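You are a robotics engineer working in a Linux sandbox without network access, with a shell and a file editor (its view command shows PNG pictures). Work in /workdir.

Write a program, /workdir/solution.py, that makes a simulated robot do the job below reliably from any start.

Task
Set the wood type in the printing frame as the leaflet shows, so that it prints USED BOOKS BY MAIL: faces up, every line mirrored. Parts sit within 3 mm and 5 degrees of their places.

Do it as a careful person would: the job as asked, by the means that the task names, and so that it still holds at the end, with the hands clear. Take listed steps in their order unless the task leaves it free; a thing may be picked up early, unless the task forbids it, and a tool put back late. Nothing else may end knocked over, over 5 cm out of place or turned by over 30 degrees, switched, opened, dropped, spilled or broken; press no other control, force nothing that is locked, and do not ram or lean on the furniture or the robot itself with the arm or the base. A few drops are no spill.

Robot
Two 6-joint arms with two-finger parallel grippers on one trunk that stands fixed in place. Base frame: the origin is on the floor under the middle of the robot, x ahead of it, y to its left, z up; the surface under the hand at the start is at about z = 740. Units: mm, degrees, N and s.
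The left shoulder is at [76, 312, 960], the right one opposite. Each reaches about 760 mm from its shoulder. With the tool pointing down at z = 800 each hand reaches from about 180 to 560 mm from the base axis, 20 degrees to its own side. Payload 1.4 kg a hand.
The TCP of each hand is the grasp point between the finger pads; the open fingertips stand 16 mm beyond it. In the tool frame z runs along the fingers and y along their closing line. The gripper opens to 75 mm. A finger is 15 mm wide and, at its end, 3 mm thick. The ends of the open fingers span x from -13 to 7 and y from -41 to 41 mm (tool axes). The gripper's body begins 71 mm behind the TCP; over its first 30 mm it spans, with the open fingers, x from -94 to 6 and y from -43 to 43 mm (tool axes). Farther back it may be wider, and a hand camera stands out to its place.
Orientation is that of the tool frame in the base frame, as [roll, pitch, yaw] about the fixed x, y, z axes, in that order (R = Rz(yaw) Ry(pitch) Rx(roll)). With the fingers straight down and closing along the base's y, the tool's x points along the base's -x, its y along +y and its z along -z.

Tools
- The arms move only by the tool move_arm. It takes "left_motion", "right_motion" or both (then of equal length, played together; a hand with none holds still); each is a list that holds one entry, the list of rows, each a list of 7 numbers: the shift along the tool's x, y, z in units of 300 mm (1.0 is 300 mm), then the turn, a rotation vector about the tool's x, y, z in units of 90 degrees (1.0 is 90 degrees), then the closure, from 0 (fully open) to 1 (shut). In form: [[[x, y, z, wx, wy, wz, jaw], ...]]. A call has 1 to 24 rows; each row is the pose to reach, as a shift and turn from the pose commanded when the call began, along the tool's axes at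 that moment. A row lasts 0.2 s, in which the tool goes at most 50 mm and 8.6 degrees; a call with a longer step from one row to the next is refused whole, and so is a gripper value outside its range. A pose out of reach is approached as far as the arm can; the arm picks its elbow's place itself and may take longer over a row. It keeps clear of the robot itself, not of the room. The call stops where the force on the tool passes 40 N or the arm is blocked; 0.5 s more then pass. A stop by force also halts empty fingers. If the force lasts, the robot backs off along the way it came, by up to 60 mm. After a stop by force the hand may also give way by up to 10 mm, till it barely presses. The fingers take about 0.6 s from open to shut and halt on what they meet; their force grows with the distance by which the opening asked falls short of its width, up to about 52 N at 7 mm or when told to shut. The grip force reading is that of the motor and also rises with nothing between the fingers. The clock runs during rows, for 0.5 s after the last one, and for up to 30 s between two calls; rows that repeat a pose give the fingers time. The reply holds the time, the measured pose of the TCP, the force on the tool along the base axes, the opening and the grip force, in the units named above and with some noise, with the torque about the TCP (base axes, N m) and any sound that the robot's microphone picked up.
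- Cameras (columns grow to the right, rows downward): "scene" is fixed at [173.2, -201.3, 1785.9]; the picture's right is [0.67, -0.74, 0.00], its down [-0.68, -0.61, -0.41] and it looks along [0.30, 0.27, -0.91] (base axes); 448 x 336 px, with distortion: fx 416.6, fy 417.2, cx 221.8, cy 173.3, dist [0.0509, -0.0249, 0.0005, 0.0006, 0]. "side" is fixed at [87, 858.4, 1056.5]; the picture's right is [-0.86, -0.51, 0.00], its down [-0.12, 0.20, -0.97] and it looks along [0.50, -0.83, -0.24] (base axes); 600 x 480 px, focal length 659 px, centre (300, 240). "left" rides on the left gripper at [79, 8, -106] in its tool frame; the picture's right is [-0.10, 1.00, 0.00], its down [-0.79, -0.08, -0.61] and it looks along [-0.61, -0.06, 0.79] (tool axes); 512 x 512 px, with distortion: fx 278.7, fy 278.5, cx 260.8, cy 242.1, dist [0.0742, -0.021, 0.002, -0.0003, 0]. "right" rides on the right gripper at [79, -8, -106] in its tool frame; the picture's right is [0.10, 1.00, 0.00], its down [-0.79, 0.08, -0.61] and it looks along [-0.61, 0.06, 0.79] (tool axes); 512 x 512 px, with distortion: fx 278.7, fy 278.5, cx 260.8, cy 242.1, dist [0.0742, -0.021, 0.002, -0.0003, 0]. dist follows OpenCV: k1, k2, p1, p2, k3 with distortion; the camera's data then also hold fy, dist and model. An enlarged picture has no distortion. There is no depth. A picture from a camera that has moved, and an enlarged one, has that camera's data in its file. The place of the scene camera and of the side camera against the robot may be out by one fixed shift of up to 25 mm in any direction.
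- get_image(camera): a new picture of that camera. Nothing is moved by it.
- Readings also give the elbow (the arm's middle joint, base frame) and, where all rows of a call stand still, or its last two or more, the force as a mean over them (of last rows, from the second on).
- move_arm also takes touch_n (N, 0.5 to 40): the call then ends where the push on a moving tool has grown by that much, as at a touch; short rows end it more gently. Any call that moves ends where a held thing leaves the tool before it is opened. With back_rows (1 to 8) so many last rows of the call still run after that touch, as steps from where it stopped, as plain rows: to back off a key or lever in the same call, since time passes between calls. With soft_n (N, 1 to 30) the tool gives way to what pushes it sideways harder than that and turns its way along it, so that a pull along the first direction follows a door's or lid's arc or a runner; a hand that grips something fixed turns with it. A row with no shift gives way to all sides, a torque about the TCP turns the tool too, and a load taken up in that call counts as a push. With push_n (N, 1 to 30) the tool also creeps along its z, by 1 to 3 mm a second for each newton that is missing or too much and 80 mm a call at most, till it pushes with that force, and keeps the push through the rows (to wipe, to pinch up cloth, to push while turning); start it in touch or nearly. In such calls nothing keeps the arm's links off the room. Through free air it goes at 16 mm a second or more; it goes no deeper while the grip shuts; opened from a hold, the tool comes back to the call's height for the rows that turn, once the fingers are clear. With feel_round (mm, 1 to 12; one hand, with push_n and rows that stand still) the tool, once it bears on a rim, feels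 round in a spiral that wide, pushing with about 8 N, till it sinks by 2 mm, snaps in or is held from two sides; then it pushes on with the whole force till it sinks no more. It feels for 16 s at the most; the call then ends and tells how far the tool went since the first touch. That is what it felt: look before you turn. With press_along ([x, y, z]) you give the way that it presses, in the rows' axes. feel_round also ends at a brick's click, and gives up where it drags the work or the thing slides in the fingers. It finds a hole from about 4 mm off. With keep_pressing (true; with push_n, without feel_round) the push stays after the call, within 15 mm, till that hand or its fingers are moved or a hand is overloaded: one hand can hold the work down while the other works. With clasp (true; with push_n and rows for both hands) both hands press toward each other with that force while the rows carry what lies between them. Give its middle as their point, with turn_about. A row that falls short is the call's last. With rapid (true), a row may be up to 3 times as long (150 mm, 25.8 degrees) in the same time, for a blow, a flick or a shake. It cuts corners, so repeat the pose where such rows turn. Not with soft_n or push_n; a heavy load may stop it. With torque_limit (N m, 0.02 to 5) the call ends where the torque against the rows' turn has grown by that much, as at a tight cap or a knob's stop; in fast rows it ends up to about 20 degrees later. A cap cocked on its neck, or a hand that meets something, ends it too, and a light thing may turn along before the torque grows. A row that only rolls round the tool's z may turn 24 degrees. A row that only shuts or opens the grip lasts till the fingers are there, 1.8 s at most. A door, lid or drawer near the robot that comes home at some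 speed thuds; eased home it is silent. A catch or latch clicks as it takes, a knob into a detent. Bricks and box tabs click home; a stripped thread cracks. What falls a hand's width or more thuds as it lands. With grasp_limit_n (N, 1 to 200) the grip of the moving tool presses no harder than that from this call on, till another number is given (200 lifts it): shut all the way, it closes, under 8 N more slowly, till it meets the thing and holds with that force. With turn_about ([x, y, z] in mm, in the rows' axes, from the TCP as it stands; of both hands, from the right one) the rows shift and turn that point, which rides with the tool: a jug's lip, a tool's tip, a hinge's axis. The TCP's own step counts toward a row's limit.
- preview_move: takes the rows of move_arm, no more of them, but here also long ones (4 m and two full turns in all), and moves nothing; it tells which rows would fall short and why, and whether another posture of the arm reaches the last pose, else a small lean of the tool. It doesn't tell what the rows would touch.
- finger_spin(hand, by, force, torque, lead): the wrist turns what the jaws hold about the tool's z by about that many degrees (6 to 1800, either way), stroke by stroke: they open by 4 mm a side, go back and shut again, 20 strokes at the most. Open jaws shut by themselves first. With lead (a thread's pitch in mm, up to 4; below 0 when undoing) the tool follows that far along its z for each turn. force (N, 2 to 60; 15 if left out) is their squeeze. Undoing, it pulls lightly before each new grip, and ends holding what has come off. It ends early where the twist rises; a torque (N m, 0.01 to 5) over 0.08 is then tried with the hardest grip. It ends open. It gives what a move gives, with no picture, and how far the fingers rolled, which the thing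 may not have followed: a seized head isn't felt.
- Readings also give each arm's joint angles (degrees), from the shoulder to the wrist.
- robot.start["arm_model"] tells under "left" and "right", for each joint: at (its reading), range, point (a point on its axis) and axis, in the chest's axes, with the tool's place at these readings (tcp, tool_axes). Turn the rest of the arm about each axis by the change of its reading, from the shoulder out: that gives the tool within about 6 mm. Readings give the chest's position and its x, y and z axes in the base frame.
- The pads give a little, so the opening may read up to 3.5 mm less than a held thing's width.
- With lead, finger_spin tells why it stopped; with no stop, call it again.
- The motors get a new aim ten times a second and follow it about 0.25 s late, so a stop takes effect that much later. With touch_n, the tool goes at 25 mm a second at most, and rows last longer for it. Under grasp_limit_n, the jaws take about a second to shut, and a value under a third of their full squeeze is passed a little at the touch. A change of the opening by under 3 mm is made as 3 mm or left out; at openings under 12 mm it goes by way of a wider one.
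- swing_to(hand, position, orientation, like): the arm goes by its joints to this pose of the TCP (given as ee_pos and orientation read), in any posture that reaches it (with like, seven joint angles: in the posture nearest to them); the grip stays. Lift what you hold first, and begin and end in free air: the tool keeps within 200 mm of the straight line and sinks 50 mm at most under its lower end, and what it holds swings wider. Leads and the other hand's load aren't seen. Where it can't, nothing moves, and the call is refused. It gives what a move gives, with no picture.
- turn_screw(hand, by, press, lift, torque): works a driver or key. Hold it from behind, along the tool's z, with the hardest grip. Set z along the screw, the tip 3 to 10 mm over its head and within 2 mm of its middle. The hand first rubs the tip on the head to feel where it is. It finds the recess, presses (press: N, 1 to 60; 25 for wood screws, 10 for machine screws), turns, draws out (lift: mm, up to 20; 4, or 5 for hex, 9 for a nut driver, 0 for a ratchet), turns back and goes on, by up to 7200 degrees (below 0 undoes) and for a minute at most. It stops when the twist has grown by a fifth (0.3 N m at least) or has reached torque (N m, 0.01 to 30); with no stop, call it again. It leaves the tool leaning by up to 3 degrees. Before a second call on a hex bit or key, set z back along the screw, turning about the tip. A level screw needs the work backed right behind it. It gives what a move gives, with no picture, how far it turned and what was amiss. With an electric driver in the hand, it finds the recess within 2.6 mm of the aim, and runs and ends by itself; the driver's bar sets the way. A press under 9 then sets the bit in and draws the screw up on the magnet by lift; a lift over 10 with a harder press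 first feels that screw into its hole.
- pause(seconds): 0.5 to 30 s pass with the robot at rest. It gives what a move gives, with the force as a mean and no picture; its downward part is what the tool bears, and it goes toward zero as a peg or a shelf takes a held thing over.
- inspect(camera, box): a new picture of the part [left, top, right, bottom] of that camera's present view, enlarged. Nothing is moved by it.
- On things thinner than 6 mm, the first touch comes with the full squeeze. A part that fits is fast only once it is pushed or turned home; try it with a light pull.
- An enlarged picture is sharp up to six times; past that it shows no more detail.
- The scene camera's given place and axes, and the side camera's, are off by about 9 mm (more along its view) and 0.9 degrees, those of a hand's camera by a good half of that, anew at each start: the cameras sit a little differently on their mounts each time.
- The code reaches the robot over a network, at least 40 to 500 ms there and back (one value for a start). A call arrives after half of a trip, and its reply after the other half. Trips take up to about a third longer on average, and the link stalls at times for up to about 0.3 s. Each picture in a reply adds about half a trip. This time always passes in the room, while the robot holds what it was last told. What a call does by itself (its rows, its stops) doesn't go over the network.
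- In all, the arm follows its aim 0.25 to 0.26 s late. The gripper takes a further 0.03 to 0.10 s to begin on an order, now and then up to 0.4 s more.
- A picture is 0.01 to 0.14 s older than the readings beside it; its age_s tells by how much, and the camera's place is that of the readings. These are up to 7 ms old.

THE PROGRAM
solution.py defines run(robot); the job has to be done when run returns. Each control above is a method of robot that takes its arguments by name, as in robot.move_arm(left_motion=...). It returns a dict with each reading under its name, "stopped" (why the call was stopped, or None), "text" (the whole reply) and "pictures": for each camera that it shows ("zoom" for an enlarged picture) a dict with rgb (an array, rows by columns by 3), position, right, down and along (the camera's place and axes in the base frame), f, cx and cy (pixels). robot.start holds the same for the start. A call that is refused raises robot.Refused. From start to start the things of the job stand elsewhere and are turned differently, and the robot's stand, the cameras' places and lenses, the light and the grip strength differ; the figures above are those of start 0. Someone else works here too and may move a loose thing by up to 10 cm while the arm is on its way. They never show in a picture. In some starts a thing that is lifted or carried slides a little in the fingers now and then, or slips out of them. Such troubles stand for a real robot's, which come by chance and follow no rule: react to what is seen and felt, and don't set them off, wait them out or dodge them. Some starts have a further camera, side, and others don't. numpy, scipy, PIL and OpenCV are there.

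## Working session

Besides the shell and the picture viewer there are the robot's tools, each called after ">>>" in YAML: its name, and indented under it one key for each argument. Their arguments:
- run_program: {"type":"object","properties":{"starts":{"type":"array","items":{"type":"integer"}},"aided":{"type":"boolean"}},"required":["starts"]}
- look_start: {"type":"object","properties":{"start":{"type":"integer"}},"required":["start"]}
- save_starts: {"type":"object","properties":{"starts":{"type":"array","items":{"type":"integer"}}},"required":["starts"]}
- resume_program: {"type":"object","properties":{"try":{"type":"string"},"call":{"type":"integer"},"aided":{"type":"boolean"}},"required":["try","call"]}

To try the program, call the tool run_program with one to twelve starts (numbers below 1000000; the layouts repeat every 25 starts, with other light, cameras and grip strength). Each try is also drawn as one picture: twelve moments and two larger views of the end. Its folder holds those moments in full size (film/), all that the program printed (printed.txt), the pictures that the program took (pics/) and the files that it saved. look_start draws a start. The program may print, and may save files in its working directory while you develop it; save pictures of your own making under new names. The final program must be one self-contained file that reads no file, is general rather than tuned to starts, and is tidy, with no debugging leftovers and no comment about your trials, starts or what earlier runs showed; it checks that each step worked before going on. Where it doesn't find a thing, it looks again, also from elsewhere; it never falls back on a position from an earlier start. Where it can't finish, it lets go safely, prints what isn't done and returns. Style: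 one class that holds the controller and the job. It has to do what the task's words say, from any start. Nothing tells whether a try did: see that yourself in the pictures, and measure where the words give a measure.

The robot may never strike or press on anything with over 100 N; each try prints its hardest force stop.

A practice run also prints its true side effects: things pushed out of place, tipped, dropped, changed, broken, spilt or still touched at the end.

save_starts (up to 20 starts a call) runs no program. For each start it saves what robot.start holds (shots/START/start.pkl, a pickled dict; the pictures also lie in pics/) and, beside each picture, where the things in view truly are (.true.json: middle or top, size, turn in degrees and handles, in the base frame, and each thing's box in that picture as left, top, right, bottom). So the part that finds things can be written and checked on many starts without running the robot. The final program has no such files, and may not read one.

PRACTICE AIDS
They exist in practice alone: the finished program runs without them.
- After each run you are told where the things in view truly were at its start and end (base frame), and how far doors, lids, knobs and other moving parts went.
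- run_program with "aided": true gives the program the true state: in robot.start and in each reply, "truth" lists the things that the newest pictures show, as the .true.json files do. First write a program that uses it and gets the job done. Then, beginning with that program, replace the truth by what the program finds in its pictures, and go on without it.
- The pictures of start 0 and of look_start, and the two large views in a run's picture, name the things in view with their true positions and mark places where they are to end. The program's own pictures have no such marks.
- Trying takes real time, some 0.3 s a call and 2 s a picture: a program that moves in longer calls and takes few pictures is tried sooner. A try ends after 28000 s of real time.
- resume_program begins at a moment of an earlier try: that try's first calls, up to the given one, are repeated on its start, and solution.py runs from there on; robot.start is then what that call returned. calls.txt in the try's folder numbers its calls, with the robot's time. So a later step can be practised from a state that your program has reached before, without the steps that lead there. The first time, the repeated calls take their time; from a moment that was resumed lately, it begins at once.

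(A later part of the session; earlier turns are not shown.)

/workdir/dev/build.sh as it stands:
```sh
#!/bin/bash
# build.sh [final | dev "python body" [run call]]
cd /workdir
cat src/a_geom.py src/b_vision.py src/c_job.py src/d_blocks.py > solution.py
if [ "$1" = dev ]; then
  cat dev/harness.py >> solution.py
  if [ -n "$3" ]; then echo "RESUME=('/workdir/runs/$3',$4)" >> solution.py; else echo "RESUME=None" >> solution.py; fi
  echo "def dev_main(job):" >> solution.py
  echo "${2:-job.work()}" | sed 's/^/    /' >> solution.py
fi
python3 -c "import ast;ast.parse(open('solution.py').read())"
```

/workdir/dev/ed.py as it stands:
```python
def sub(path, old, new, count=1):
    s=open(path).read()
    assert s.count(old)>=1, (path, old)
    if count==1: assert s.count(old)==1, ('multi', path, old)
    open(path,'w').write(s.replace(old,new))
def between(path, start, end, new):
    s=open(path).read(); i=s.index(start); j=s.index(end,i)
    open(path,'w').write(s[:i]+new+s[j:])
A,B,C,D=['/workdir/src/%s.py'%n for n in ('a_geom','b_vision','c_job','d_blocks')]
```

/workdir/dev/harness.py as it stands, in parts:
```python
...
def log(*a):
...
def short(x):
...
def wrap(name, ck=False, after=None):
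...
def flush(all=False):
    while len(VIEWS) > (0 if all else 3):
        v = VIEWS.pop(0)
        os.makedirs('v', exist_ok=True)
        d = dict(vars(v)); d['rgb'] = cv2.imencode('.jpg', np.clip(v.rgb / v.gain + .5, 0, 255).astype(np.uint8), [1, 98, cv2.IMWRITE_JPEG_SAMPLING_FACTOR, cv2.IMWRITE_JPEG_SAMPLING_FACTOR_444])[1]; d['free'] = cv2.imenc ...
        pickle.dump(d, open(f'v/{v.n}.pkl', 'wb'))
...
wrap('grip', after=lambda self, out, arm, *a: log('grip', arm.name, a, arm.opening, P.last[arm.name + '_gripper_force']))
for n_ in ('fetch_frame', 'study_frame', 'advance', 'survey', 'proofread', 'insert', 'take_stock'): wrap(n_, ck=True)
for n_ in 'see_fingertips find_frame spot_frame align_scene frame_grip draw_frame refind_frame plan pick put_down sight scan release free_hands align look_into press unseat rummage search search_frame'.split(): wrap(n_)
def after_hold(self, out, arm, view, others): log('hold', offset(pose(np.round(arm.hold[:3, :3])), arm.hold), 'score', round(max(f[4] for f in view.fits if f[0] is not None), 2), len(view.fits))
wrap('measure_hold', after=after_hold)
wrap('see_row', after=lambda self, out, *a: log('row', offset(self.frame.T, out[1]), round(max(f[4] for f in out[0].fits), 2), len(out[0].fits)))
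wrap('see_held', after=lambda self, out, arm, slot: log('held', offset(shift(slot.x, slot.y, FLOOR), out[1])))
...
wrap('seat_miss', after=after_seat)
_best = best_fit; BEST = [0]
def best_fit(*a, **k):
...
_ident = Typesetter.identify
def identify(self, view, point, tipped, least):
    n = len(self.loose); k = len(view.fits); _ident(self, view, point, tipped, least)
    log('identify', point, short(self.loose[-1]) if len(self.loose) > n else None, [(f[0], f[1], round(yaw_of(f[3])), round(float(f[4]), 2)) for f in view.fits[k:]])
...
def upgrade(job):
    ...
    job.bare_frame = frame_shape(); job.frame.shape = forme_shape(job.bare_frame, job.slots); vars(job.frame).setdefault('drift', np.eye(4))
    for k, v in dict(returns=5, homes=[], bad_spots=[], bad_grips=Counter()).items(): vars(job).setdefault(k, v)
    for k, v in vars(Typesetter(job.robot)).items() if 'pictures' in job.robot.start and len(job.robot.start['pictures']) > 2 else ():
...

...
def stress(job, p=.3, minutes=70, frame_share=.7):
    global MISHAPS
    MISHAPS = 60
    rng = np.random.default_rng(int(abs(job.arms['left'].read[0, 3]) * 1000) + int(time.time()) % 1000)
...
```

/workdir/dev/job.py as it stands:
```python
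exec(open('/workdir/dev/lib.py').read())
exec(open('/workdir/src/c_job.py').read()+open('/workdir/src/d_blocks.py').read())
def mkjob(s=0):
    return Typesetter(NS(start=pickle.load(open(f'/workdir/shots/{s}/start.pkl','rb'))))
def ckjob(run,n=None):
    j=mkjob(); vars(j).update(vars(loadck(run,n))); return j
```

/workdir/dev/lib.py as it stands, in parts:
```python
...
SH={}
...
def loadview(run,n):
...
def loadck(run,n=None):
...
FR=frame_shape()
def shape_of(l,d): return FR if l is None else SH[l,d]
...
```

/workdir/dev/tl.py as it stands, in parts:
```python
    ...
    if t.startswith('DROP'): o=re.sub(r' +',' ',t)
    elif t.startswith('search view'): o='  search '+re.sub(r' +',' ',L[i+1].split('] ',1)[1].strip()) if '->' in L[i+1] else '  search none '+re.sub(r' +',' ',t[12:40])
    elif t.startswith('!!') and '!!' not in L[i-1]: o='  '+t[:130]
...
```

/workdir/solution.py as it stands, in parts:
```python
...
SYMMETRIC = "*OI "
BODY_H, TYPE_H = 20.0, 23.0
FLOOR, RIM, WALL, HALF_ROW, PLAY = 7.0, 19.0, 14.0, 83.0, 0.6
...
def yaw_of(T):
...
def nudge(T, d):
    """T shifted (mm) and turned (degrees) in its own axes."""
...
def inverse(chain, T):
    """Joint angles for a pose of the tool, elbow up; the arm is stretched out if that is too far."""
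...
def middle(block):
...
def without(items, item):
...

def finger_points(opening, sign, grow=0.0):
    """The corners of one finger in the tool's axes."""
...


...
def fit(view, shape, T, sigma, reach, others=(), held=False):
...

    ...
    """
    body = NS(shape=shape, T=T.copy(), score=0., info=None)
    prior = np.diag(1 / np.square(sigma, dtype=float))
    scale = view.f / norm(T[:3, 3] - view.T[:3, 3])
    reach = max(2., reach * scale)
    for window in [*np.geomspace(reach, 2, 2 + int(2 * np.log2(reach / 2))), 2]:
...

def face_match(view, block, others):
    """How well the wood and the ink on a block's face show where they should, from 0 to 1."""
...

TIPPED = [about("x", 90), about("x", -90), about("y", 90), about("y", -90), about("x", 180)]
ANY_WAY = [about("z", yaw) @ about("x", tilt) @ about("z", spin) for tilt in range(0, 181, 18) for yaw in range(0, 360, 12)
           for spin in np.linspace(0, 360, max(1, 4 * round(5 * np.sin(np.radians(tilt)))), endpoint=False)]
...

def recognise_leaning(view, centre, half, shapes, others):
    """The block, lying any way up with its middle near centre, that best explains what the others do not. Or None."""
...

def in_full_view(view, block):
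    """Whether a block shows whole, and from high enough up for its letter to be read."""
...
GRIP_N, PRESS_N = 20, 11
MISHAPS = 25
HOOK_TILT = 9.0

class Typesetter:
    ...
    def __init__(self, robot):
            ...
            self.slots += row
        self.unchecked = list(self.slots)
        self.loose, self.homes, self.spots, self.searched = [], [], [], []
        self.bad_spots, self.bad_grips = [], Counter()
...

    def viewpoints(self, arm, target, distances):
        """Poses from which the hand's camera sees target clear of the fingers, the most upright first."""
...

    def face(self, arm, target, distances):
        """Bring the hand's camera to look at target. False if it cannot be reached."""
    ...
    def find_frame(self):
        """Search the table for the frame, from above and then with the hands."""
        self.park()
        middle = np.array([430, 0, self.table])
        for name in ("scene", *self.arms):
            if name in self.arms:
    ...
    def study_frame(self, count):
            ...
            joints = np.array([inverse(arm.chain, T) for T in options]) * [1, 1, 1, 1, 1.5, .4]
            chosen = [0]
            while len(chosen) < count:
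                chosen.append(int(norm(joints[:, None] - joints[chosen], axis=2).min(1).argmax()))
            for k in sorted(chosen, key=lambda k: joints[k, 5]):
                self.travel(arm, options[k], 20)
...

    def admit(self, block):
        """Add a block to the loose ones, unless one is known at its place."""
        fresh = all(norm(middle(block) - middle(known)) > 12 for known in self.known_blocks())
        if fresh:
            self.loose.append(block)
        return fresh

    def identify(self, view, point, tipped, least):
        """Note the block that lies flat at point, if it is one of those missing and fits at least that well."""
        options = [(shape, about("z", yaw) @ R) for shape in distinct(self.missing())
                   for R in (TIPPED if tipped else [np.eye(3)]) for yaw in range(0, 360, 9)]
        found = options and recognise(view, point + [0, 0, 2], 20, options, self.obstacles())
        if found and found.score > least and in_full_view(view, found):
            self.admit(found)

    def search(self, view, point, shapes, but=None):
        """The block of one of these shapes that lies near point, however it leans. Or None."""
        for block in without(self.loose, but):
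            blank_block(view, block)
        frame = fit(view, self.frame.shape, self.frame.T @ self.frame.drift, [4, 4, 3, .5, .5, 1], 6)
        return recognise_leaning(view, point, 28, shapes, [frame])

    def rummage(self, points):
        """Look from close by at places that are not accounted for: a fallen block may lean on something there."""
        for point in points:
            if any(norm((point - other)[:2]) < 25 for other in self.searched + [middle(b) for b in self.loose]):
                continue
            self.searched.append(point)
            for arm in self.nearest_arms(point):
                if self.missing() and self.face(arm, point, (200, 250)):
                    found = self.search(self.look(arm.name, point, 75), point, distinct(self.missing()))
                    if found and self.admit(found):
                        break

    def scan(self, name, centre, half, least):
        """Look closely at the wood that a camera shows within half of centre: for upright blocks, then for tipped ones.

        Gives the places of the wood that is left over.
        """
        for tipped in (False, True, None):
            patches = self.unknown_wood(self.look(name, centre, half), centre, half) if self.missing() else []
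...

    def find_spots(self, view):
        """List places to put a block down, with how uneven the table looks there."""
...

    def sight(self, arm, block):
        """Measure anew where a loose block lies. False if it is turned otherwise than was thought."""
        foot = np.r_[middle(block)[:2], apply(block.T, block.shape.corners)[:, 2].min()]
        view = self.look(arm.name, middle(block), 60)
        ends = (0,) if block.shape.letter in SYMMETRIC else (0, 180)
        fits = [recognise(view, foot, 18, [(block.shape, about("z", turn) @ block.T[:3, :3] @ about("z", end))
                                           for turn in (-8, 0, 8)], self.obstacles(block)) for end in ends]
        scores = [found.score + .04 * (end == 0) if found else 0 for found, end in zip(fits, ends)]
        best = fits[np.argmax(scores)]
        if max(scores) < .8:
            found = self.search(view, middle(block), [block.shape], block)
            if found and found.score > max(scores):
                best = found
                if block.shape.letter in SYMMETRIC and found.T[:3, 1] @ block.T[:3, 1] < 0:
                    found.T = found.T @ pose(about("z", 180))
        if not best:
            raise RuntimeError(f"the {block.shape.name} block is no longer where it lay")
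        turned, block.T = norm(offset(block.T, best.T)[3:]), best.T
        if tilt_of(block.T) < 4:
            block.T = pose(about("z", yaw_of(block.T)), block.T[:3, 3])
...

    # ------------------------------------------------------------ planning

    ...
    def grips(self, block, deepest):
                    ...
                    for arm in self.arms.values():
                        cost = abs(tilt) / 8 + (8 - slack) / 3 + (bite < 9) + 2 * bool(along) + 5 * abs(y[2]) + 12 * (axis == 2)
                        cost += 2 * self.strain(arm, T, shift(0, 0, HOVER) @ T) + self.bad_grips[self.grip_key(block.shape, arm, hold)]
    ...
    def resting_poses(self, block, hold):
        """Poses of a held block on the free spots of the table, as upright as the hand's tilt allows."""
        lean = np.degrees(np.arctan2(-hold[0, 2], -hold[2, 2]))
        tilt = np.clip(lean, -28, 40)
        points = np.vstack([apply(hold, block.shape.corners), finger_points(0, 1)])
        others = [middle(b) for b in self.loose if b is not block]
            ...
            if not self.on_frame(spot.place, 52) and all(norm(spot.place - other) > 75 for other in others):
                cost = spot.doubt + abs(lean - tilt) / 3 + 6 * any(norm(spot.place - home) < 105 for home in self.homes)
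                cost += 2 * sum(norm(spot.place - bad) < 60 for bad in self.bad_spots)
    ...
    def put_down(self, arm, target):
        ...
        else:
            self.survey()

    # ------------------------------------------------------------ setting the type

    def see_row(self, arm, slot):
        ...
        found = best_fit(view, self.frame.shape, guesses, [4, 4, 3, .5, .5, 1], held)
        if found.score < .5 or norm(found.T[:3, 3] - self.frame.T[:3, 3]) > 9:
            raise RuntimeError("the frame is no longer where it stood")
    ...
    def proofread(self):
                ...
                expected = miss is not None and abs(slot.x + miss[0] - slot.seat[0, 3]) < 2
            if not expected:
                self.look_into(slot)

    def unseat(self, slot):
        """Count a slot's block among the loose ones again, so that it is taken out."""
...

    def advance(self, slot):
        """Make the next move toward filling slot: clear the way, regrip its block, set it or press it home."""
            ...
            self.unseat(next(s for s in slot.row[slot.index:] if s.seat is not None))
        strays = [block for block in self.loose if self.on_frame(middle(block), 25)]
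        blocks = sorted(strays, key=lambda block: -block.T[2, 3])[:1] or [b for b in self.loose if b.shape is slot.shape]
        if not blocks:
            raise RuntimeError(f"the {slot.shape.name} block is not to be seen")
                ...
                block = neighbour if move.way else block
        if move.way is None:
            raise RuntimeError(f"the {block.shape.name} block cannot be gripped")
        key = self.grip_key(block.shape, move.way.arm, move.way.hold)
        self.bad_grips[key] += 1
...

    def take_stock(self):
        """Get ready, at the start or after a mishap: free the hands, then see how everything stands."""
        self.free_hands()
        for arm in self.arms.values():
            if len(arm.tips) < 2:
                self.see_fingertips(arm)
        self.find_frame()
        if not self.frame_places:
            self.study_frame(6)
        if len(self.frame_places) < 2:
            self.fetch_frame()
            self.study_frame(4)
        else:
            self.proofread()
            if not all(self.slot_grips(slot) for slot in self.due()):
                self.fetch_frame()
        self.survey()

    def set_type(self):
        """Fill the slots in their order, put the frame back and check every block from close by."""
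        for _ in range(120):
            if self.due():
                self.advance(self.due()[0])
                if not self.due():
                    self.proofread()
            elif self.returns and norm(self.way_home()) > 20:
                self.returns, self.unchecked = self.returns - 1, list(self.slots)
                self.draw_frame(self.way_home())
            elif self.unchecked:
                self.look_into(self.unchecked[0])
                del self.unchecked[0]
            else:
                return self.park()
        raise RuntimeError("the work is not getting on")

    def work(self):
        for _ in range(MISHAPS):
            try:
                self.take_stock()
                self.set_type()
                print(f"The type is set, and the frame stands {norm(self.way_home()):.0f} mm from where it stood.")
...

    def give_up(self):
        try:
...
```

```bash
cd /workdir && cat > dev/t43.py <<'E'
exec(open('/workdir/dev/job.py').read())
import re,random
def scores(view,body,others):
    e=visible_edges(view,body,others,False)
    if len(e.points)<10: return 0,0,0
    uv=project(view,apply(body.T,e.points)); way,w,plain=find_edges(view,uv,e,2)
    scale=view.f/norm(body.T[:3,3]-view.T[:3,3])
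    found=(np.abs(way)<max(1,.35*scale))*np.minimum(1,2*w)
    foot=(np.abs(e.points[:,2]-FLOOR)<.5)&(e.wood_side==0)
    a=found[~plain].sum()/max(8,(~plain).sum())
    m=~plain&~foot
    b=found[m].sum()/max(8,m.sum())
    wt=np.where(plain,0,np.where(foot,.25,1)); c=(found*wt).sum()/max(8,wt.sum())
    return a,b,c
random.seed(1); R=[];W=[]
for run in '022_start4 022_start7 022_start8 027_start9 027_start11 020_start2'.split():
    L=open(f'/workdir/runs/{run}/log.txt').read().split('\n')
    rows=[(float(l.split('] ')[-1].split()[0]),int(l.split()[0][1:])) for l in L if ' row [' in l]
    cks=sorted(int(f.split('_')[-1][:-4]) for f in glob.glob(f'/workdir/runs/{run}/ck_*.pkl'))
    for s,n in sorted(rows)[:6]+random.sample(rows,4):
        v=loadview(run,n); ck=loadck(run,max(c for c in cks if c<n))
        for sl in ck.slots: sl.shape=SH[sl.shape.letter,sl.shape.depth]
        shape=forme_shape(FR,ck.slots)
        fr=[f for f in v.fits if f[0] is None]; b=max(fr,key=lambda f:f[4])
        bl=[f for f in v.fits if f[0] is not None]
        held=[NS(shape=shape_of(*max(bl,key=lambda f:f[4])[:2]),T=max(bl,key=lambda f:f[4])[3])] if bl else []
        R.append(scores(v,NS(shape=shape,T=b[3]),held))
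        w=[]
        for d in ((8,0),(-8,0),(0,8),(0,-8),(0,16),(0,-16),(14,0),(-14,0)):
            f=fit(v,shape,b[3]@shift(*d,0),[4,4,3,.5,.5,1],2,held)
            if norm(offset(b[3],f.T)[:3])>3: w.append(scores(v,f,held))
        W.append(np.max(w,0) if w else (0,0,0))
R=np.array(R);W=np.array(W)
for k in range(3): print('right',np.sort(R[:,k])[:12],'\n wrong',np.sort(W[:,k])[::-1][:12],'\n margin',np.sort(R[:,k]-W[:,k])[:12])
E
time python3 dev/t43.py
```

```text
right [0.54 0.56 0.57 0.58 0.59 0.59 0.6  0.6  0.6  0.61 0.61 0.61] 
 wrong [0.81 0.65 0.59 0.58 0.58 0.51 0.5  0.49 0.48 0.48 0.46 0.45] 
 margin [0.   0.05 0.11 0.15 0.15 0.18 0.18 0.2  0.22 0.23 0.25 0.26]
right [0.56 0.57 0.58 0.6  0.6  0.61 0.61 0.61 0.62 0.62 0.62 0.62] 
 wrong [0.73 0.68 0.67 0.58 0.55 0.54 0.53 0.5  0.49 0.47 0.46 0.44] 
 margin [0.   0.07 0.15 0.24 0.25 0.26 0.26 0.27 0.27 0.28 0.28 0.29]
right [0.56 0.57 0.58 0.6  0.6  0.61 0.61 0.61 0.62 0.62 0.62 0.62] 
 wrong [0.72 0.68 0.64 0.57 0.56 0.52 0.52 0.5  0.48 0.47 0.46 0.45] 
 margin [0.   0.07 0.14 0.22 0.22 0.23 0.25 0.26 0.26 0.27 0.28 0.28]
real	1m56.681s
user	1m50.086s
sys	0m2.262s
```

```bash
cd /workdir && cat > dev/t44.py <<'E'
exec(open('/workdir/dev/job.py').read())
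j=ckjob('027_start8'); j.frame.T=pose(about('z',10),[372,0,740]); j.loose=[]
for s in j.slots: s.shape=SH[s.shape.letter,s.shape.depth]
arm=j.arms['left']
for t in (-36,-28,28,32,36,40,44):
    T=pinch_pose(downward(0,t),[380,250],749); print(t,T[2,3]-740,(apply(T,HAND)[:,2]-740).min())
for key in (('E',36),('K',48),('I',36),('M',36)):
  for name,R in (('side',about('y',90)),('end',about('x',90)),('down',about('x',180))):
    shape=SH[key]; T=pose(about('z',30)@R,[380,230,0]); pts=np.vstack([shape.corners,shape.points]); T[2,3]=740-apply(T,pts)[:,2].min()
    b=NS(shape=shape,T=T); j.loose=[b]; t0=time.time()
    p=j.plan(b,None)
    H=b.T@inv(p.way.hold); G=p.rest@inv(p.way.hold)
    print(key,name,round(p.cost,1),p.way.arm.name,'axis',np.abs(p.way.hold[1,:3]).argmax(),'pick tilt',round(180-tilt_of(H)),'put tilt',round(180-tilt_of(G)),'rest tilt',round(tilt_of(p.rest)),round(time.time()-t0,1),'s')
E
python3 dev/t44.py
```

```text
-36 26.058768676046498 28.24716156117529
-28 26.41346242524412 44.97241461635417
28 25.943990862458122 59.401061066744205
32 25.748285123902065 50.140525883126315
36 25.470983423753978 40.67955819283691
40 25.113436748022878 31.064250879450015
44 24.677387028172348 21.341448753669283
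('E', 36) side 28.4 left axis 2 pick tilt 28 put tilt 28 rest tilt 90 0.8 s
('E', 36) end 19.3 left axis 0 pick tilt 10 put tilt 40 rest tilt 40 1.0 s
('E', 36) down 49.0 right axis 1 pick tilt 36 put tilt 28 rest tilt 116 0.8 s
('K', 48) side 19.3 left axis 1 pick tilt 10 put tilt 40 rest tilt 40 1.3 s
('K', 48) end 15.6 left axis 0 pick tilt 28 put tilt 40 rest tilt 22 0.9 s
('K', 48) down 45.6 left axis 0 pick tilt 28 put tilt 40 rest tilt 112 0.9 s
('I', 36) side 29.4 left axis 2 pick tilt 28 put tilt 28 rest tilt 90 0.8 s
('I', 36) end 19.3 left axis 0 pick tilt 10 put tilt 40 rest tilt 40 1.0 s
('I', 36) down 49.0 right axis 1 pick tilt 36 put tilt 28 rest tilt 116 0.8 s
('M', 36) side 19.3 left axis 1 pick tilt 10 put tilt 40 rest tilt 40 1.4 s
('M', 36) end 19.3 left axis 0 pick tilt 10 put tilt 40 rest tilt 40 1.2 s
('M', 36) down 49.0 right axis 1 pick tilt 36 put tilt 28 rest tilt 116 0.8 s
```

```bash
cd /workdir && ls shots | tr '\n' ' '; python3 - <<'E'
import json,glob
for s in (0,1,2,5,9,11):
    f=glob.glob(f'/workdir/shots/{s}/pics/*scene*.true.json')
    if not f: continue
    d=json.load(open(f[0])); d=d if isinstance(d,list) else d.get('things',d)
    print(s,[(t['name'][:22],round(t.get('turned',t.get('turn',0)))) for t in d][:22])
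E
```

```text
0 1 10 11 2 3 4 5 6 7 8 9 0 [('printing frame', 0), ('star block', 0), ('letter u block', 0), ('letter s block', 0), ('letter e block', 0), ('letter d block', 0), ('star block', 0), ('large letter b block', 0), ('large letter o block', 0), ('large letter o block', 0), ('large letter k block', 0), ('large letter s block', 0), ('letter b block', 0), ('letter y block', 0), ('blank block', 0), ('letter m block', 0)]
1 [('printing frame', 0), ('star block', 0), ('letter u block', 0), ('letter s block', 0), ('letter e block', 0), ('letter d block', 0), ('star block', 0), ('large letter b block', 0), ('large letter o block', 0), ('large letter o block', 0), ('large letter k block', 0), ('large letter s block', 0), ('letter b block', 0), ('letter y block', 0), ('blank block', 0), ('letter m block', 0)]
2 [('printing frame', 0), ('star block', 0), ('letter u block', 0), ('letter s block', 0), ('letter e block', 0), ('letter d block', 0), ('star block', 0), ('large letter b block', 0), ('large letter o block', 0), ('large letter o block', 0), ('large letter k block', 0), ('large letter s block', 0), ('letter b block', 0), ('letter y block', 0), ('blank block', 0), ('letter m block', 0)]
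5 [('printing frame', 0), ('star block', 0), ('letter u block', 0), ('letter s block', 0), ('letter e block', 0), ('letter d block', 0), ('star block', 0), ('large letter b block', 0), ('large letter o block', 0), ('large letter o block', 0), ('large letter k block', 0), ('large letter s block', 0), ('letter b block', 0), ('letter y block', 0), ('blank block', 0), ('letter m block', 0)]
9 [('printing frame', 0), ('star block', 0), ('letter u block', 0), ('letter s block', 0), ('letter e block', 0), ('letter d block', 0), ('star block', 0), ('large letter b block', 0), ('large letter o block', 0), ('large letter o block', 0), ('large letter k block', 0), ('large letter s block', 0), ('letter b block', 0), ('letter y block', 0), ('blank block', 0), ('letter m block', 0)]
11 [('printing frame', 0), ('star block', 0), ('letter u block', 0), ('letter s block', 0), ('letter e block', 0), ('letter d block', 0), ('star block', 0), ('large letter b block', 0), ('large letter o block', 0), ('large letter o block', 0), ('large letter k block', 0), ('large letter s block', 0), ('letter b block', 0), ('letter y block', 0), ('blank block', 0), ('letter m block', 0)]
```

```bash
cd /workdir && python3 - <<'E'
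import json,glob
for s in range(12):
    f=glob.glob(f'/workdir/shots/{s}/pics/*scene*.true.json')
    d=json.load(open(f[0])); d=d if isinstance(d,list) else d.get('things',d)
    if s==0: print(d[1])
    k=[k for k in d[1] if 'turn' in k][0]
    print(s,[round(t[k]) for t in d][:22])
E
```

```text
{'name': 'star block', 'centre': [635.0, 320.0, 756.0], 'size': [32.0, 36.0, 23.0], 'yaw': -89.0, 'tilt': 0, 'foot_top_z': [744.0, 767.0], 'box': [188, 94, 205, 111]}Traceback (most recent call last):
  File "<stdin>", line 6, in <module>
IndexError: list index out of range
```

```bash
cd /workdir && python3 - <<'E'
import json,glob
for s in range(12):
    f=glob.glob(f'/workdir/shots/{s}/pics/*scene*.true.json')
    d=json.load(open(f[0])); d=d if isinstance(d,list) else d.get('things',d)
    print(s,[round(t['yaw']) for t in d][:22],[t['tilt'] for t in d if t['tilt']])
E
```

```text
0 [3, -89, -91, -90, -88, -89, -89, -87, -94, -95, -86, -89, -87, -92, 12, -93] []
1 [114, -89, 88, -90, -88, -88, -89, -87, -94, -95, -86, -89, -87, -92, -89, -93] []
2 [131, -89, -91, -90, -88, -89, -89, -87, -94, -95, -86, -89, -87, -92, -54, -93] []
3 [64, -88, -9, -90, -87, -89, -89, -86, -94, -94, -86, -88, -87, -92, 136, -92] []
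4 [174, -89, -91, -90, -88, -89, -89, -87, -94, -95, -86, -89, -87, -92, 40, -93] []
5 [-152, -89, 93, -90, -88, -91, -91, -87, -97, -95, -89, -89, -87, -94, -92, -93] []
6 [-59, -89, -91, -90, -88, -89, -89, -87, -94, -95, -86, -89, -87, -92, 103, -93] []
7 [-75, -89, -109, -90, -88, -91, -91, -87, -97, -95, -88, -89, -87, -94, 26, -93] []
8 [71, -89, 84, -90, -88, -89, -89, -87, -94, -95, -86, -89, -87, -92, 149, -93] []
9 [-12, -89, -91, -90, -88, -89, -89, -87, -94, -95, -86, -89, -87, -92, 9, -93] []
10 [-112, -89, -91, -90, -88, -89, -89, -87, -94, -95, -86, -89, -87, -92, -134, -93] []
11 [31, -89, -91, -90, -88, -92, -92, -87, -98, -95, -90, -89, -87, -95, 173, -93] []
```

```bash
cd /workdir && cp -r src tmp/src_027 && cat > tmp/e1.py <<'E'
exec(open('dev/ed.py').read())
sub(B,'''TIPPED = [about("x", 90), about("x", -90), about("y", 90), about("y", -90), about("x", 180)]
''','')
sub(B,'''    body = NS(shape=shape, T=T.copy(), score=0., info=None)
    prior = np.diag(1 / np.square(sigma, dtype=float))
''','''    prior = np.diag(1 / np.square(sigma, dtype=float))
    body = NS(shape=shape, T=T.copy(), score=0., info=prior)
''')
sub(B,'''def face_match(view, block, others):''','''def fit_views(views, shape, T):
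    """Fit a block to several pictures at once. Its score falls where they place it differently."""
    for reach in (5, 3, 2):
        fits = [fit(view, shape, T, [2 * reach] * 6, reach, view.bodies) for view in views]
        weights = [inv(4 * inv(found.info) + 2 * np.eye(6)) * (found.score + .1) for found in fits]
        T = nudge(T, np.linalg.solve(sum(weights), sum(w @ offset(T, found.T) for w, found in zip(weights, fits))))
    doubts = [offset(T, found.T) @ w @ offset(T, found.T) for w, found in zip(weights, fits)]
    return NS(shape=shape, T=T, score=np.mean([found.score / (1 + doubt / 40) for found, doubt in zip(fits, doubts)]))


def face_match(view, block, others):''')
between(B,'def recognise_leaning(','def in_full_view(','''def leaning_guesses(views, centre, half, shape):
    """Poses of a block that lies any way up near centre, ranked by how much of the unknown wood they explain."""
    res, size, rises = 2.5, 16, range(-16, 25, 8)
    blocks = [NS(shape=shape, T=pose(R, centre - R @ [0, 0, BODY_H / 2])) for R in ANY_WAY]
    scores = 0
    for view in views:
        maps = [wood_maps(view, centre + [0, 0, rise], half + (size + .5) * res, res, view.bodies) for rise in rises]
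        drawn = np.hstack([as_rows(images) for images in silhouettes(view, centre, res, size, blocks)])
        scores += np.vstack([drawn @ np.hstack([windows(-seen * expected, size), windows(seen, size)]).T
                             for seen, expected in maps])
    return ranked([NS(shape=shape, T=shift(0, 0, rise) @ block.T) for rise in rises for block in blocks], scores, res)


def recognise_leaning(views, centre, half, shapes):
    """The block, lying any way up near centre, that best explains what the views' known bodies do not. Or None."""
    maps = [wood_maps(view, centre, half + 40, 1, view.bodies) for view in views]
    found = []
    for shape in shapes:
        tried = []
        for guess in islice(leaning_guesses(views, centre, half, shape), 400):
            if len(tried) < 10 and all(norm(offset(other, guess.T)[3:]) > 25 for other in tried):
                tried.append(guess.T)
                block = fit_views(views, shape, guess.T)
                gains = np.array([(wood_maps(view, centre, half + 40, 1, [*view.bodies, block])[1] - expected) * seen
                                  for view, (seen, expected) in zip(views, maps)]) / len(views)
                block.gain = gains.sum()
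                if block.score > .4 and block.gain > max(120, .4 * np.abs(gains).sum()):
                    found.append(block)
    most = max((block.gain for block in found), default=0)
    return max(found, key=lambda block: block.score + block.gain / most, default=None)


def odd_points(view, frame):
    """The three places on the frame where the picture differs most from the model."""
    level = frame.T[:3, 3] + [0, 0, RIM + 8]
    seen, expected = wood_maps(view, level, 140, 1.5, [frame])
    odd = cv2.erode(np.clip(seen * (1 - 2 * expected), 0, 1).astype(np.float32), np.ones((2, 2)))
    odd = cv2.GaussianBlur(odd, (0, 0), 8)
    peaks = odd >= cv2.dilate(odd, np.ones((35, 35)))
    return list(grid(level, 140, 1.5)[peaks][np.argsort(-odd[peaks])[:3]])


''')
sub(B,'''def finger_points(''','''def most_unlike(features, count):
    """The numbers of count rows that differ as much as can be, the first row among them."""
    chosen = [0]
    while len(chosen) < count:
        chosen.append(int(norm(features[:, None] - features[chosen], axis=2).min(1).argmax()))
    return chosen


def finger_points(''')

between(C,'    def viewpoints(','    def face(','''    def viewpoints(self, arm, target, distances, slants=(12,)):
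        """Poses from which the hand's camera sees target, by slant off the fingers' way. The most upright come first."""
        heading = np.degrees(np.arctan2(*(target - arm.chain.points[0])[1::-1]))
        found = []
        for lean, sway, yaw, distance, slant in product((0, 12, 24, 34), (0, -16, 16), (-20, 20, -60, 60, -100, 100),
                                                        distances, slants):
            R = about("z", heading) @ about("y", -lean) @ about("x", sway) @ downward(yaw)
            T = pose(R, target - R @ (about("y", -slant) @ [0, 0, distance] + arm.eye[:3, 3]))
            if T[2, 3] > self.table + 100 and self.strain(arm, T) < .6:
                found.append(T)
        return found

''')
sub(C,'''            chosen = [0]
            while len(chosen) < count:
                chosen.append(int(norm(joints[:, None] - joints[chosen], axis=2).min(1).argmax()))
            for k in sorted(chosen, key=lambda k: joints[k, 5]):''','''            for k in sorted(most_unlike(joints, count), key=lambda k: joints[k, 5]):''')
sub(C,'''        self.unchecked = list(self.slots)
        self.loose, self.homes, self.spots, self.searched = [], [], [], []''','''        self.unchecked, self.shaken = list(self.slots), False
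        self.loose, self.homes, self.spots = [], [], []''')

between(D,'    def admit(','    def find_spots(','''    def admit(self, block):
        """Add a block to the loose ones, unless one is known at its place."""
        if not block.shape.glyph and block.T[2, 2] < 0:
            block.T = block.T @ pose(about("x", 180), [0, 0, BODY_H])
        if block.shape.letter in SYMMETRIC and block.T[0, 1] < 0:
            block.T = block.T @ pose(about("z", 180))
        if all(norm(middle(block) - middle(known)) > 12 for known in self.known_blocks()):
            self.loose.append(block)

    def identify(self, view, point, least):
        """Note the block that stands face up at point, if it is one of those missing and fits at least that well.

        Once blocks may have fallen, a bare top no longer tells the blank.
        """
        options = [(shape, about("z", yaw)) for shape in distinct(self.missing()) for yaw in range(0, 360, 9)
                   if shape.glyph or not self.homes]
        found = options and recognise(view, point + [0, 0, 2], 20, options, self.obstacles())
        if found and found.score > least and in_full_view(view, found):
            self.admit(found)

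    def scan(self, name, centre, half, least):
        """Identify the blocks that a camera shows within half of centre. Gives the places of the wood that is left."""
        patches = self.unknown_wood(self.look(name, centre, half), centre, half) if self.missing() else []
        while patches and self.missing():
            group = [point for point in patches if norm(point - patches[0]) < 118]
            aim = (np.min(group, 0) + np.max(group, 0)) / 2
            view = self.look(name, aim + [0, 0, BODY_H], 95)
            tried = []
            for _ in range(14):
                fresh = [point for point in self.unknown_wood(view, aim, 95) if norm(point - aim) < 80
                         and all(norm(point - other) > 8 for other in tried)]
                if not fresh:
                    break
                tried.append(fresh[0])
                self.identify(view, fresh[0], least)
            patches = [point for point in patches[1:] if norm(point - aim) > 65]
        return self.unknown_wood(self.look(name, centre, half), centre, half) if self.missing() else []

    def side_views(self, arm, centre):
        """Up to four poses from which the hand's camera sees centre from different sides."""
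        options = [(T, (apply(T, arm.eye[:3, 3]) - centre) / 230) for T in self.viewpoints(arm, centre, (230,), (30, 12))]
        options = [(T, way) for T, way in options if way[2] > .72]
        chosen = set(most_unlike(np.array([way for _, way in options]), 4)) if options else ()
        return sorted((options[k][0] for k in chosen), key=lambda T: inverse(arm.chain, T)[5])

    def examine(self, point):
        """Look at a place from several sides, and note the missing block that lies there, however it leans."""
        centre = np.r_[point[:2], self.table + 26]
        arm = self.arms["left" if centre[1] > 0 else "right"]
        postures = self.side_views(arm, centre)
        if len(postures) < 2 or abs(centre[1]) > CLUTTER_Y:
            return
        self.grip(arm, 75)
        views = []
        for T in postures:
            self.travel(arm, T, 8)
            view = self.look(arm.name, centre, 75)
            for block in self.loose:
                blank_block(view, block)
            view.bodies = [fit(view, self.frame.shape, self.frame.T, [4, 4, 3, .5, .5, 1], 6)]
            views.append(view)
        found = recognise_leaning(views, centre, 25, distinct(self.missing()))
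        if found:
            self.admit(found)

    def rummage(self, points, examined):
        """Examine places that are not accounted for, as long as a block is missing."""
        for point in points:
            if self.missing() and all(norm((point - other)[:2]) > 22 for other in examined + list(map(middle, self.loose))):
                examined.append(point)
                self.examine(point)

    def still_there(self, block):
        found = fit(self.look("scene", middle(block), 60), block.shape, block.T, [5, 5, 3, 1, 1, 5], 4, self.obstacles(block))
        return found.score > .65 and norm(middle(found) - middle(block)) < 10

    def survey(self):
        """Find all loose blocks: where they lay, from above, on the frame, with the hands, then less strictly."""
        table_middle, examined = np.array([430, 0, self.table]), []
        self.park()
        self.find_spots(self.look("scene", table_middle, 420))
        self.loose = [block for block in self.loose if self.still_there(block)]
        left_over = self.scan("scene", table_middle, 600, .78)
        if self.homes and self.missing():
            view = self.look("scene", self.frame.T[:3, 3], 160)
            for block in self.loose:
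                blank_block(view, block)
            odd = odd_points(view, fit(view, self.frame.shape, self.frame.T, [4, 4, 3, 1, 1, 1], 5))
            self.rummage(left_over + odd, examined)
        for arm, (x, y) in product(self.arms.values(), ((330, 60), (560, 80), (590, 290), (560, 450), (330, 300))):
            centre = np.array([x, y * arm.side, self.table])
            if self.missing() and self.face(arm, centre, (330, 270)):
                left_over += self.scan(arm.name, centre, 190, .72)
        self.rummage(left_over, examined)
        self.park()
        self.scan("scene", table_middle, 600, .6)
        self.homes = self.homes or [middle(block) for block in self.loose]

''')
between(D,'    def sight(','    # ------------------------------------------------------------ planning','''    def sight(self, arm, block):
        """Measure anew where a loose block lies. False if it is turned otherwise than was thought."""
        foot = np.r_[middle(block)[:2], apply(block.T, block.shape.corners)[:, 2].min()]
        view, others = self.look(arm.name, middle(block), 60), self.obstacles(block)
        best = fit(view, block.shape, block.T, [4, 4, 3, 3, 3, 3], 4, others)
        for end in (0,) if block.shape.letter in SYMMETRIC or tilt_of(block.T) > 60 else (0, 180):
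            options = [(block.shape, about("z", turn) @ block.T[:3, :3] @ about("z", end)) for turn in (-8, 0, 8)]
            found = recognise(view, foot, 18, options, others)
            if found and found.score > best.score + (.04 if end else -.04):
                best = found
        if best.score < .6:
            self.loose = without(self.loose, block)
            raise RuntimeError(f"the {block.shape.name} block is no longer where it lay")
        turned, block.T = norm(offset(block.T, best.T)[3:]), best.T
        if tilt_of(block.T) < 4:
            block.T = pose(about("z", yaw_of(block.T)), block.T[:3, 3])
        return turned < 15

''')
sub(D,' + 5 * abs(y[2]) + 12 * (axis == 2)',' + 5 * abs(y[2])')
sub(D,'''        lean = np.degrees(np.arctan2(-hold[0, 2], -hold[2, 2]))
        tilt = np.clip(lean, -28, 40)
''','''        tilt = min(range(-28, 37), key=lambda tilt: tilt_of(pose(downward(0, tilt)) @ hold) + abs(tilt) / 50)
        askew = tilt_of(pose(downward(0, tilt)) @ hold)
''')
sub(D,'spot.doubt + abs(lean - tilt) / 3 + 6','spot.doubt + askew / 3 + 6')
sub(D,'''        else:
            self.survey()
''','''        else:
            self.examine(middle(block))
''')
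sub(D,'found.score < .5 or norm','found.score < .42 or norm')
sub(D,'''        self.park()
        view = self.look("scene", self.frame.T[:3, 3], 145)
''','''        self.park()
        view = self.look("scene", self.frame.T[:3, 3], 145)
''')
sub(D,'''            if not expected:
                self.look_into(slot)
''','''            if not expected:
                self.look_into(slot)
        self.shaken = False
''')
sub(D,'''    def advance(self, slot):''','''    def strays(self):
        """The loose blocks that lie on the frame or right beside it, the highest first."""
        return sorted((block for block in self.loose if self.on_frame(middle(block), 25)), key=lambda block: -middle(block)[2])

    def advance(self, slot):''')
sub(D,'''        strays = [block for block in self.loose if self.on_frame(middle(block), 25)]
        blocks = sorted(strays, key=lambda block: -block.T[2, 3])[:1] or [b for b in self.loose if b.shape is slot.shape]
''','''        strays = self.strays()
        blocks = strays[:1] or [block for block in self.loose if block.shape is slot.shape]
''')
sub(D,'''        if move.way is None:
            raise RuntimeError(f"the {block.shape.name} block cannot be gripped")''','''        if move.way is None:
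            self.loose = without(self.loose, block)
            raise RuntimeError(f"the {block.shape.name} block cannot be gripped")''')
between(D,'    def take_stock(','    def give_up(','''    def take_stock(self):
        """Get ready, at the start or after a mishap: free the hands, then see how everything stands."""
        self.free_hands()
        for arm in self.arms.values():
            if len(arm.tips) < 2:
                self.see_fingertips(arm)
        self.find_frame()
        if not self.frame_places:
            self.study_frame(6)
        if len(self.frame_places) < 2:
            self.fetch_frame()
            self.study_frame(4)
        elif not all(self.slot_grips(slot) for slot in self.due()):
            self.fetch_frame()
        for slot in self.due()[:1]:
            if slot.tried:
                self.look_into(slot)
        self.survey()
        if self.missing():
            self.loose = []
            self.proofread()
            self.survey()

    def set_type(self):
        """Fill the slots in their order, put the frame back and check every block from close by."""
        for _ in range(120):
            if self.shaken and not self.strays():
                self.proofread()
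            elif self.due():
                self.advance(self.due()[0])
                self.shaken |= not self.due()
            elif self.returns and norm(self.way_home()) > 20:
                self.returns, self.unchecked = self.returns - 1, list(self.slots)
                self.draw_frame(self.way_home())
            elif self.unchecked:
                self.look_into(self.unchecked[0])
                del self.unchecked[0]
            else:
                return self.park()
        raise RuntimeError("the work is not getting on")

    def work(self):
        """Do the job. After a mishap, take stock and go on, unless there are too many without a block being set."""
        mishaps = Counter()
        while mishaps[len(self.due())] < PATIENCE and sum(mishaps.values()) < MISHAPS:
            try:
                self.take_stock()
                self.set_type()
                print(f"The type is set, and the frame stands {norm(self.way_home()):.0f} mm from where it stood.")
                return
            except (RuntimeError, self.robot.Refused) as mishap:
                print(f"Taking stock again: {mishap}.")
                mishaps[len(self.due())] += 1
                self.shaken = True
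        self.give_up()

''')
sub(C,'''MISHAPS = 25
''','''MISHAPS, PATIENCE = 30, 8           # how many mishaps are borne in all, and over one block
CLUTTER_Y = 430.0                   # how far aside the hands may come down for a close look
''')
E
python3 tmp/e1.py && dev/build.sh && python3 -m pyflakes solution.py 2>/dev/null | head; grep -n "search\b\|search_frame\|searched\|TIPPED\|oddest" solution.py
```

```text
(no output)
```

```bash
cd /workdir && cat > tmp/e2.py <<'E'
exec(open('dev/ed.py').read())
between(D,'    def identify(','    def scan(','''    def identify(self, view, point, least, blank):
        """Note the block that stands face up at point, if it is one of those missing and fits at least that well."""
        options = [(shape, about("z", yaw)) for shape in distinct(self.missing()) for yaw in range(0, 360, 9)
                   if shape.glyph or blank]
        found = options and recognise(view, point + [0, 0, 2], 20, options, self.obstacles())
        if found and found.score > least and in_full_view(view, found):
            self.admit(found)

''')
sub(D,'''    def scan(self, name, centre, half, least):
        """Identify the blocks that a camera shows within half of centre. Gives the places of the wood that is left."""''','''    def scan(self, name, centre, half, least, blank):
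        """Identify the blocks that a camera shows within half of centre. Gives the places of the wood that is left.

        Any block that has tipped over looks much like the blank, which is therefore only sought if blank is true.
        """''')
sub(D,'self.identify(view, fresh[0], least)','self.identify(view, fresh[0], least, blank)')
sub(D,'''        table_middle, examined = np.array([430, 0, self.table]), []''','''        table_middle, untouched, examined = np.array([430, 0, self.table]), not self.homes, []''')
sub(D,'''600, .78)
        if self.homes and self.missing():''','''600, .78, untouched)
        if self.missing() and not untouched:''')
sub(D,'190, .72)','190, .72, untouched)')
sub(D,'600, .6)','600, .6, True)')
sub(D,'self.travel(arm, T, 8)\n            view','self.travel(arm, T, 30)\n            view')
sub('dev/harness.py','rummage search search_frame','examine still_there')
sub('dev/harness.py','def identify(self, view, point, tipped, least):','def identify(self, view, point, *a):')
sub('dev/harness.py','_ident(self, view, point, tipped, least)','_ident(self, view, point, *a)')
sub('dev/harness.py','returns=5,','returns=5, shaken=False,')
sub('dev/harness.py','''_best = best_fit;''','''_lean = recognise_leaning
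def recognise_leaning(views, *a):
    t = time.process_time(); out = _lean(views, *a); log('leaning', [v.n for v in views], short(a[0]), short(a[2]), '->', short(out), round(time.process_time() - t), 's')
    return out
_best = best_fit;''')
sub('dev/harness.py','while len(VIEWS) > (0 if all else 3):','while len(VIEWS) > (0 if all else 5):')
sub('dev/harness.py',"d = dict(vars(v));","d = dict(vars(v)); d['bodies'] = [b.T for b in d.get('bodies', ())];")
sub('dev/harness.py',"'proofread', 'insert',","'proofread', 'insert', 'examine',")
sub('dev/harness.py',"unseat examine still_there","unseat")
sub('dev/harness.py',"wrap('measure_hold', after=after_hold)","wrap('measure_hold', after=after_hold)\nwrap('still_there', after=lambda self, out, b: log('still', b.shape.name, out, round(VIEWS[-1].fits[-1][4], 2), middle(NS(T=VIEWS[-1].fits[-1][3])) - middle(b)))")
sub('dev/harness.py',"    global MISHAPS\n    MISHAPS = 60","    global MISHAPS, PATIENCE\n    MISHAPS, PATIENCE = 60, 12")
sub('dev/tl.py',"    elif t.startswith('search view')","    elif t.startswith('leaning') or (t.startswith('still') and 'False' in t): o='  '+re.sub(r' +',' ',t)\n    elif t.startswith('put_down'): o='  '+re.sub(r' +',' ',t)\n    elif t.startswith('search view')")
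E
python3 tmp/e2.py; grep -n -B3 -A3 "meet the robot" runs/027_start1*/log.txt runs/027_start9/log.txt | cut -c1-260 | head -30
```

```text
runs/027_start10/log.txt-552-[246 448s]     look right [ 234.2 -158.1  768.4] 75 f 496
runs/027_start10/log.txt-553-[246 448s]     search view [ 234.2 -158.1  768.4] [star]
runs/027_start10/log.txt-554-[247 454s]     drive right 11 <[ 260. -400.  910.] ty0.0 t0.0> miss [ 0.8  0.7 -0.8] [-0.3 -0.  -0. ] lead [-0.9 -0.2 -0.   0.2 -0.1 -0.2] F [0.9, -0.7, -0.2] w 23.9
runs/027_start10/log.txt:555:[249 461s]         SHORT ["left hand out of reach, approached as far as the arm can: row 4 (row 4: the arm would meet the robot's body; short by 16.0 mm and 3.0 degrees)"]
runs/027_start10/log.txt-556-[249 461s]     drive left 27 <[ 194.2 -158.1  858.3] ty-169.2 t0.0> miss [14.6  8.1  4.1] [-0.3  0.1  3.6] lead [0. 0. 0. 0. 0. 0.] F [0.6, -0.4, 2.1] w 45.2
runs/027_start10/log.txt:557:[250 462s]         SHORT ["left hand out of reach, approached as far as the arm can: row 1 (row 1: the arm would meet the robot's body; short by 19.0 mm and 4.0 degrees)"]
runs/027_start10/log.txt-558-[250 462s]     drive left 1 <[ 194.2 -158.1  858.3] ty-169.2 t0.0> miss [14.5  8.1  4.1] [-0.2  0.1  3.6] lead [0. 0. 0. 0. 0. 0.] F [0.0, 1.0, 0.5] w 45.2
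runs/027_start10/log.txt:559:[251 463s]         SHORT ["left hand out of reach, approached as far as the arm can: row 1 (row 1: the arm would meet the robot's body; short by 18.0 mm and 4.0 degrees)"]
runs/027_start10/log.txt-560-[251 463s]     drive left 1 <[ 194.2 -158.1  858.3] ty-169.2 t0.0> miss [14.5  8.2  4. ] [-0.2  0.1  3.6] lead [0. 0. 0. 0. 0. 0.] F [-0.6, 0.1, 0.9] w 45.2
runs/027_start10/log.txt:561:[252 464s]         SHORT ["left hand out of reach, approached as far as the arm can: row 1 (row 1: the arm would meet the robot's body; short by 18.0 mm and 4.0 degrees)"]
runs/027_start10/log.txt-562-[252 464s]     drive left 1 <[ 194.2 -158.1  858.3] ty-169.2 t0.0> miss [14.5  8.2  4. ] [-0.2  0.1  3.6] lead [0. 0. 0. 0. 0. 0.] F [-0.4, 0.4, -0.8] w 45.2
runs/027_start10/log.txt-563-[253 465s]     drive left 1 <[ 208.7 -149.9  862.4] ty-165.6 t0.2> miss [0. 0. 0.] [-0.  0.  0.] lead [-0. -0. -0. -0.  0. -0.] F [-0.1, 0.8, 0.3] w 45.2
runs/027_start10/log.txt-564-[253 465s]     !! rummage RuntimeError('the left hand is held up')
--
runs/027_start10/log.txt-758-[314 571s]     look right [ 234.2 -158.1  768.3] 75 f 496
runs/027_start10/log.txt-759-[314 571s]     search view [ 234.2 -158.1  768.3] [star]
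runs/027_start10/log.txt-760-[315 577s]     drive right 11 <[ 260. -400.  910.] ty0.0 t0.0> miss [-0.1  0.3  0.1] [-0.1 -0.1 -0.5] lead [ 0.5 -0.5 -0.3  0.2  0.1  0.1] F [0.4, 1.1, 0.4] w 49.0
runs/027_start10/log.txt:761:[317 584s]         SHORT ["left hand out of reach, approached as far as the arm can: row 4 (row 4: the arm would meet the robot's body; short by 24.0 mm and 5.0 degrees)"]
runs/027_start10/log.txt-762-[317 584s]     drive left 27 <[ 194.2 -158.1  858.3] ty-169.2 t0.0> miss [17.7 13.   2. ] [-0.2 -0.5  5.2] lead [ 0.  0.  0.  0. -0.  0.] F [0.3, 0.2, -0.8] w 51.3
runs/027_start10/log.txt:763:[318 585s]         SHORT ["left hand out of reach, approached as far as the arm can: row 1 (row 1: the arm would meet the robot's body; short by 23.0 mm and 5.0 degrees)"]
runs/027_start10/log.txt-764-[318 585s]     drive left 1 <[ 194.2 -158.1  858.3] ty-169.2 t0.0> miss [17.7 13.   2. ] [-0.2 -0.5  5.2] lead [ 0.  0.  0.  0. -0.  0.] F [0.2, -0.1, -0.7] w 51.3
runs/027_start10/log.txt:765:[319 586s]         SHORT ["left hand out of reach, approached as far as the arm can: row 1 (row 1: the arm would meet the robot's body; short by 22.0 mm and 5.0 degrees)"]
runs/027_start10/log.txt-766-[319 586s]     drive left 1 <[ 194.2 -158.1  858.3] ty-169.2 t0.0> miss [17.7 13.   2. ] [-0.2 -0.5  5.2] lead [ 0.  0.  0.  0. -0.  0.] F [-0.6, 0.0, 0.8] w 51.3
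runs/027_start10/log.txt:767:[320 586s]         SHORT ["left hand out of reach, approached as far as the arm can: row 1 (row 1: the arm would meet the robot's body; short by 23.0 mm and 5.0 degrees)"]
runs/027_start10/log.txt-768-[320 586s]     drive left 1 <[ 194.2 -158.1  858.3] ty-169.2 t0.0> miss [17.7 13.   1.9] [-0.2 -0.5  5.2] lead [ 0.  0.  0.  0. -0.  0.] F [-0.3, 1.5, 0.4] w 51.3
runs/027_start10/log.txt-769-[321 588s]     drive left 1 <[ 211.9 -145.1  860.2] ty-163.9 t0.5> miss [ 0.1 -0.  -0. ] [ 0. -0.  0.] lead [-0.1  0.  -0.  -0.   0.  -0. ] F [0.1, 0.3, -0.2] w 51.3
runs/027_start10/log.txt-770-[321 588s]     !! rummage RuntimeError('the left hand is held up')
--
runs/027_start10/log.txt-855-[346 619s]     look right [ 234.2 -158.1  768.3] 75 f 496
runs/027_start10/log.txt-856-[346 619s]     search view [ 234.2 -158.1  768.3] [star]
```

```bash
cd /workdir && dev/build.sh dev 'stress(job, p=.3, minutes=45)'
```

```text
(no output)
```

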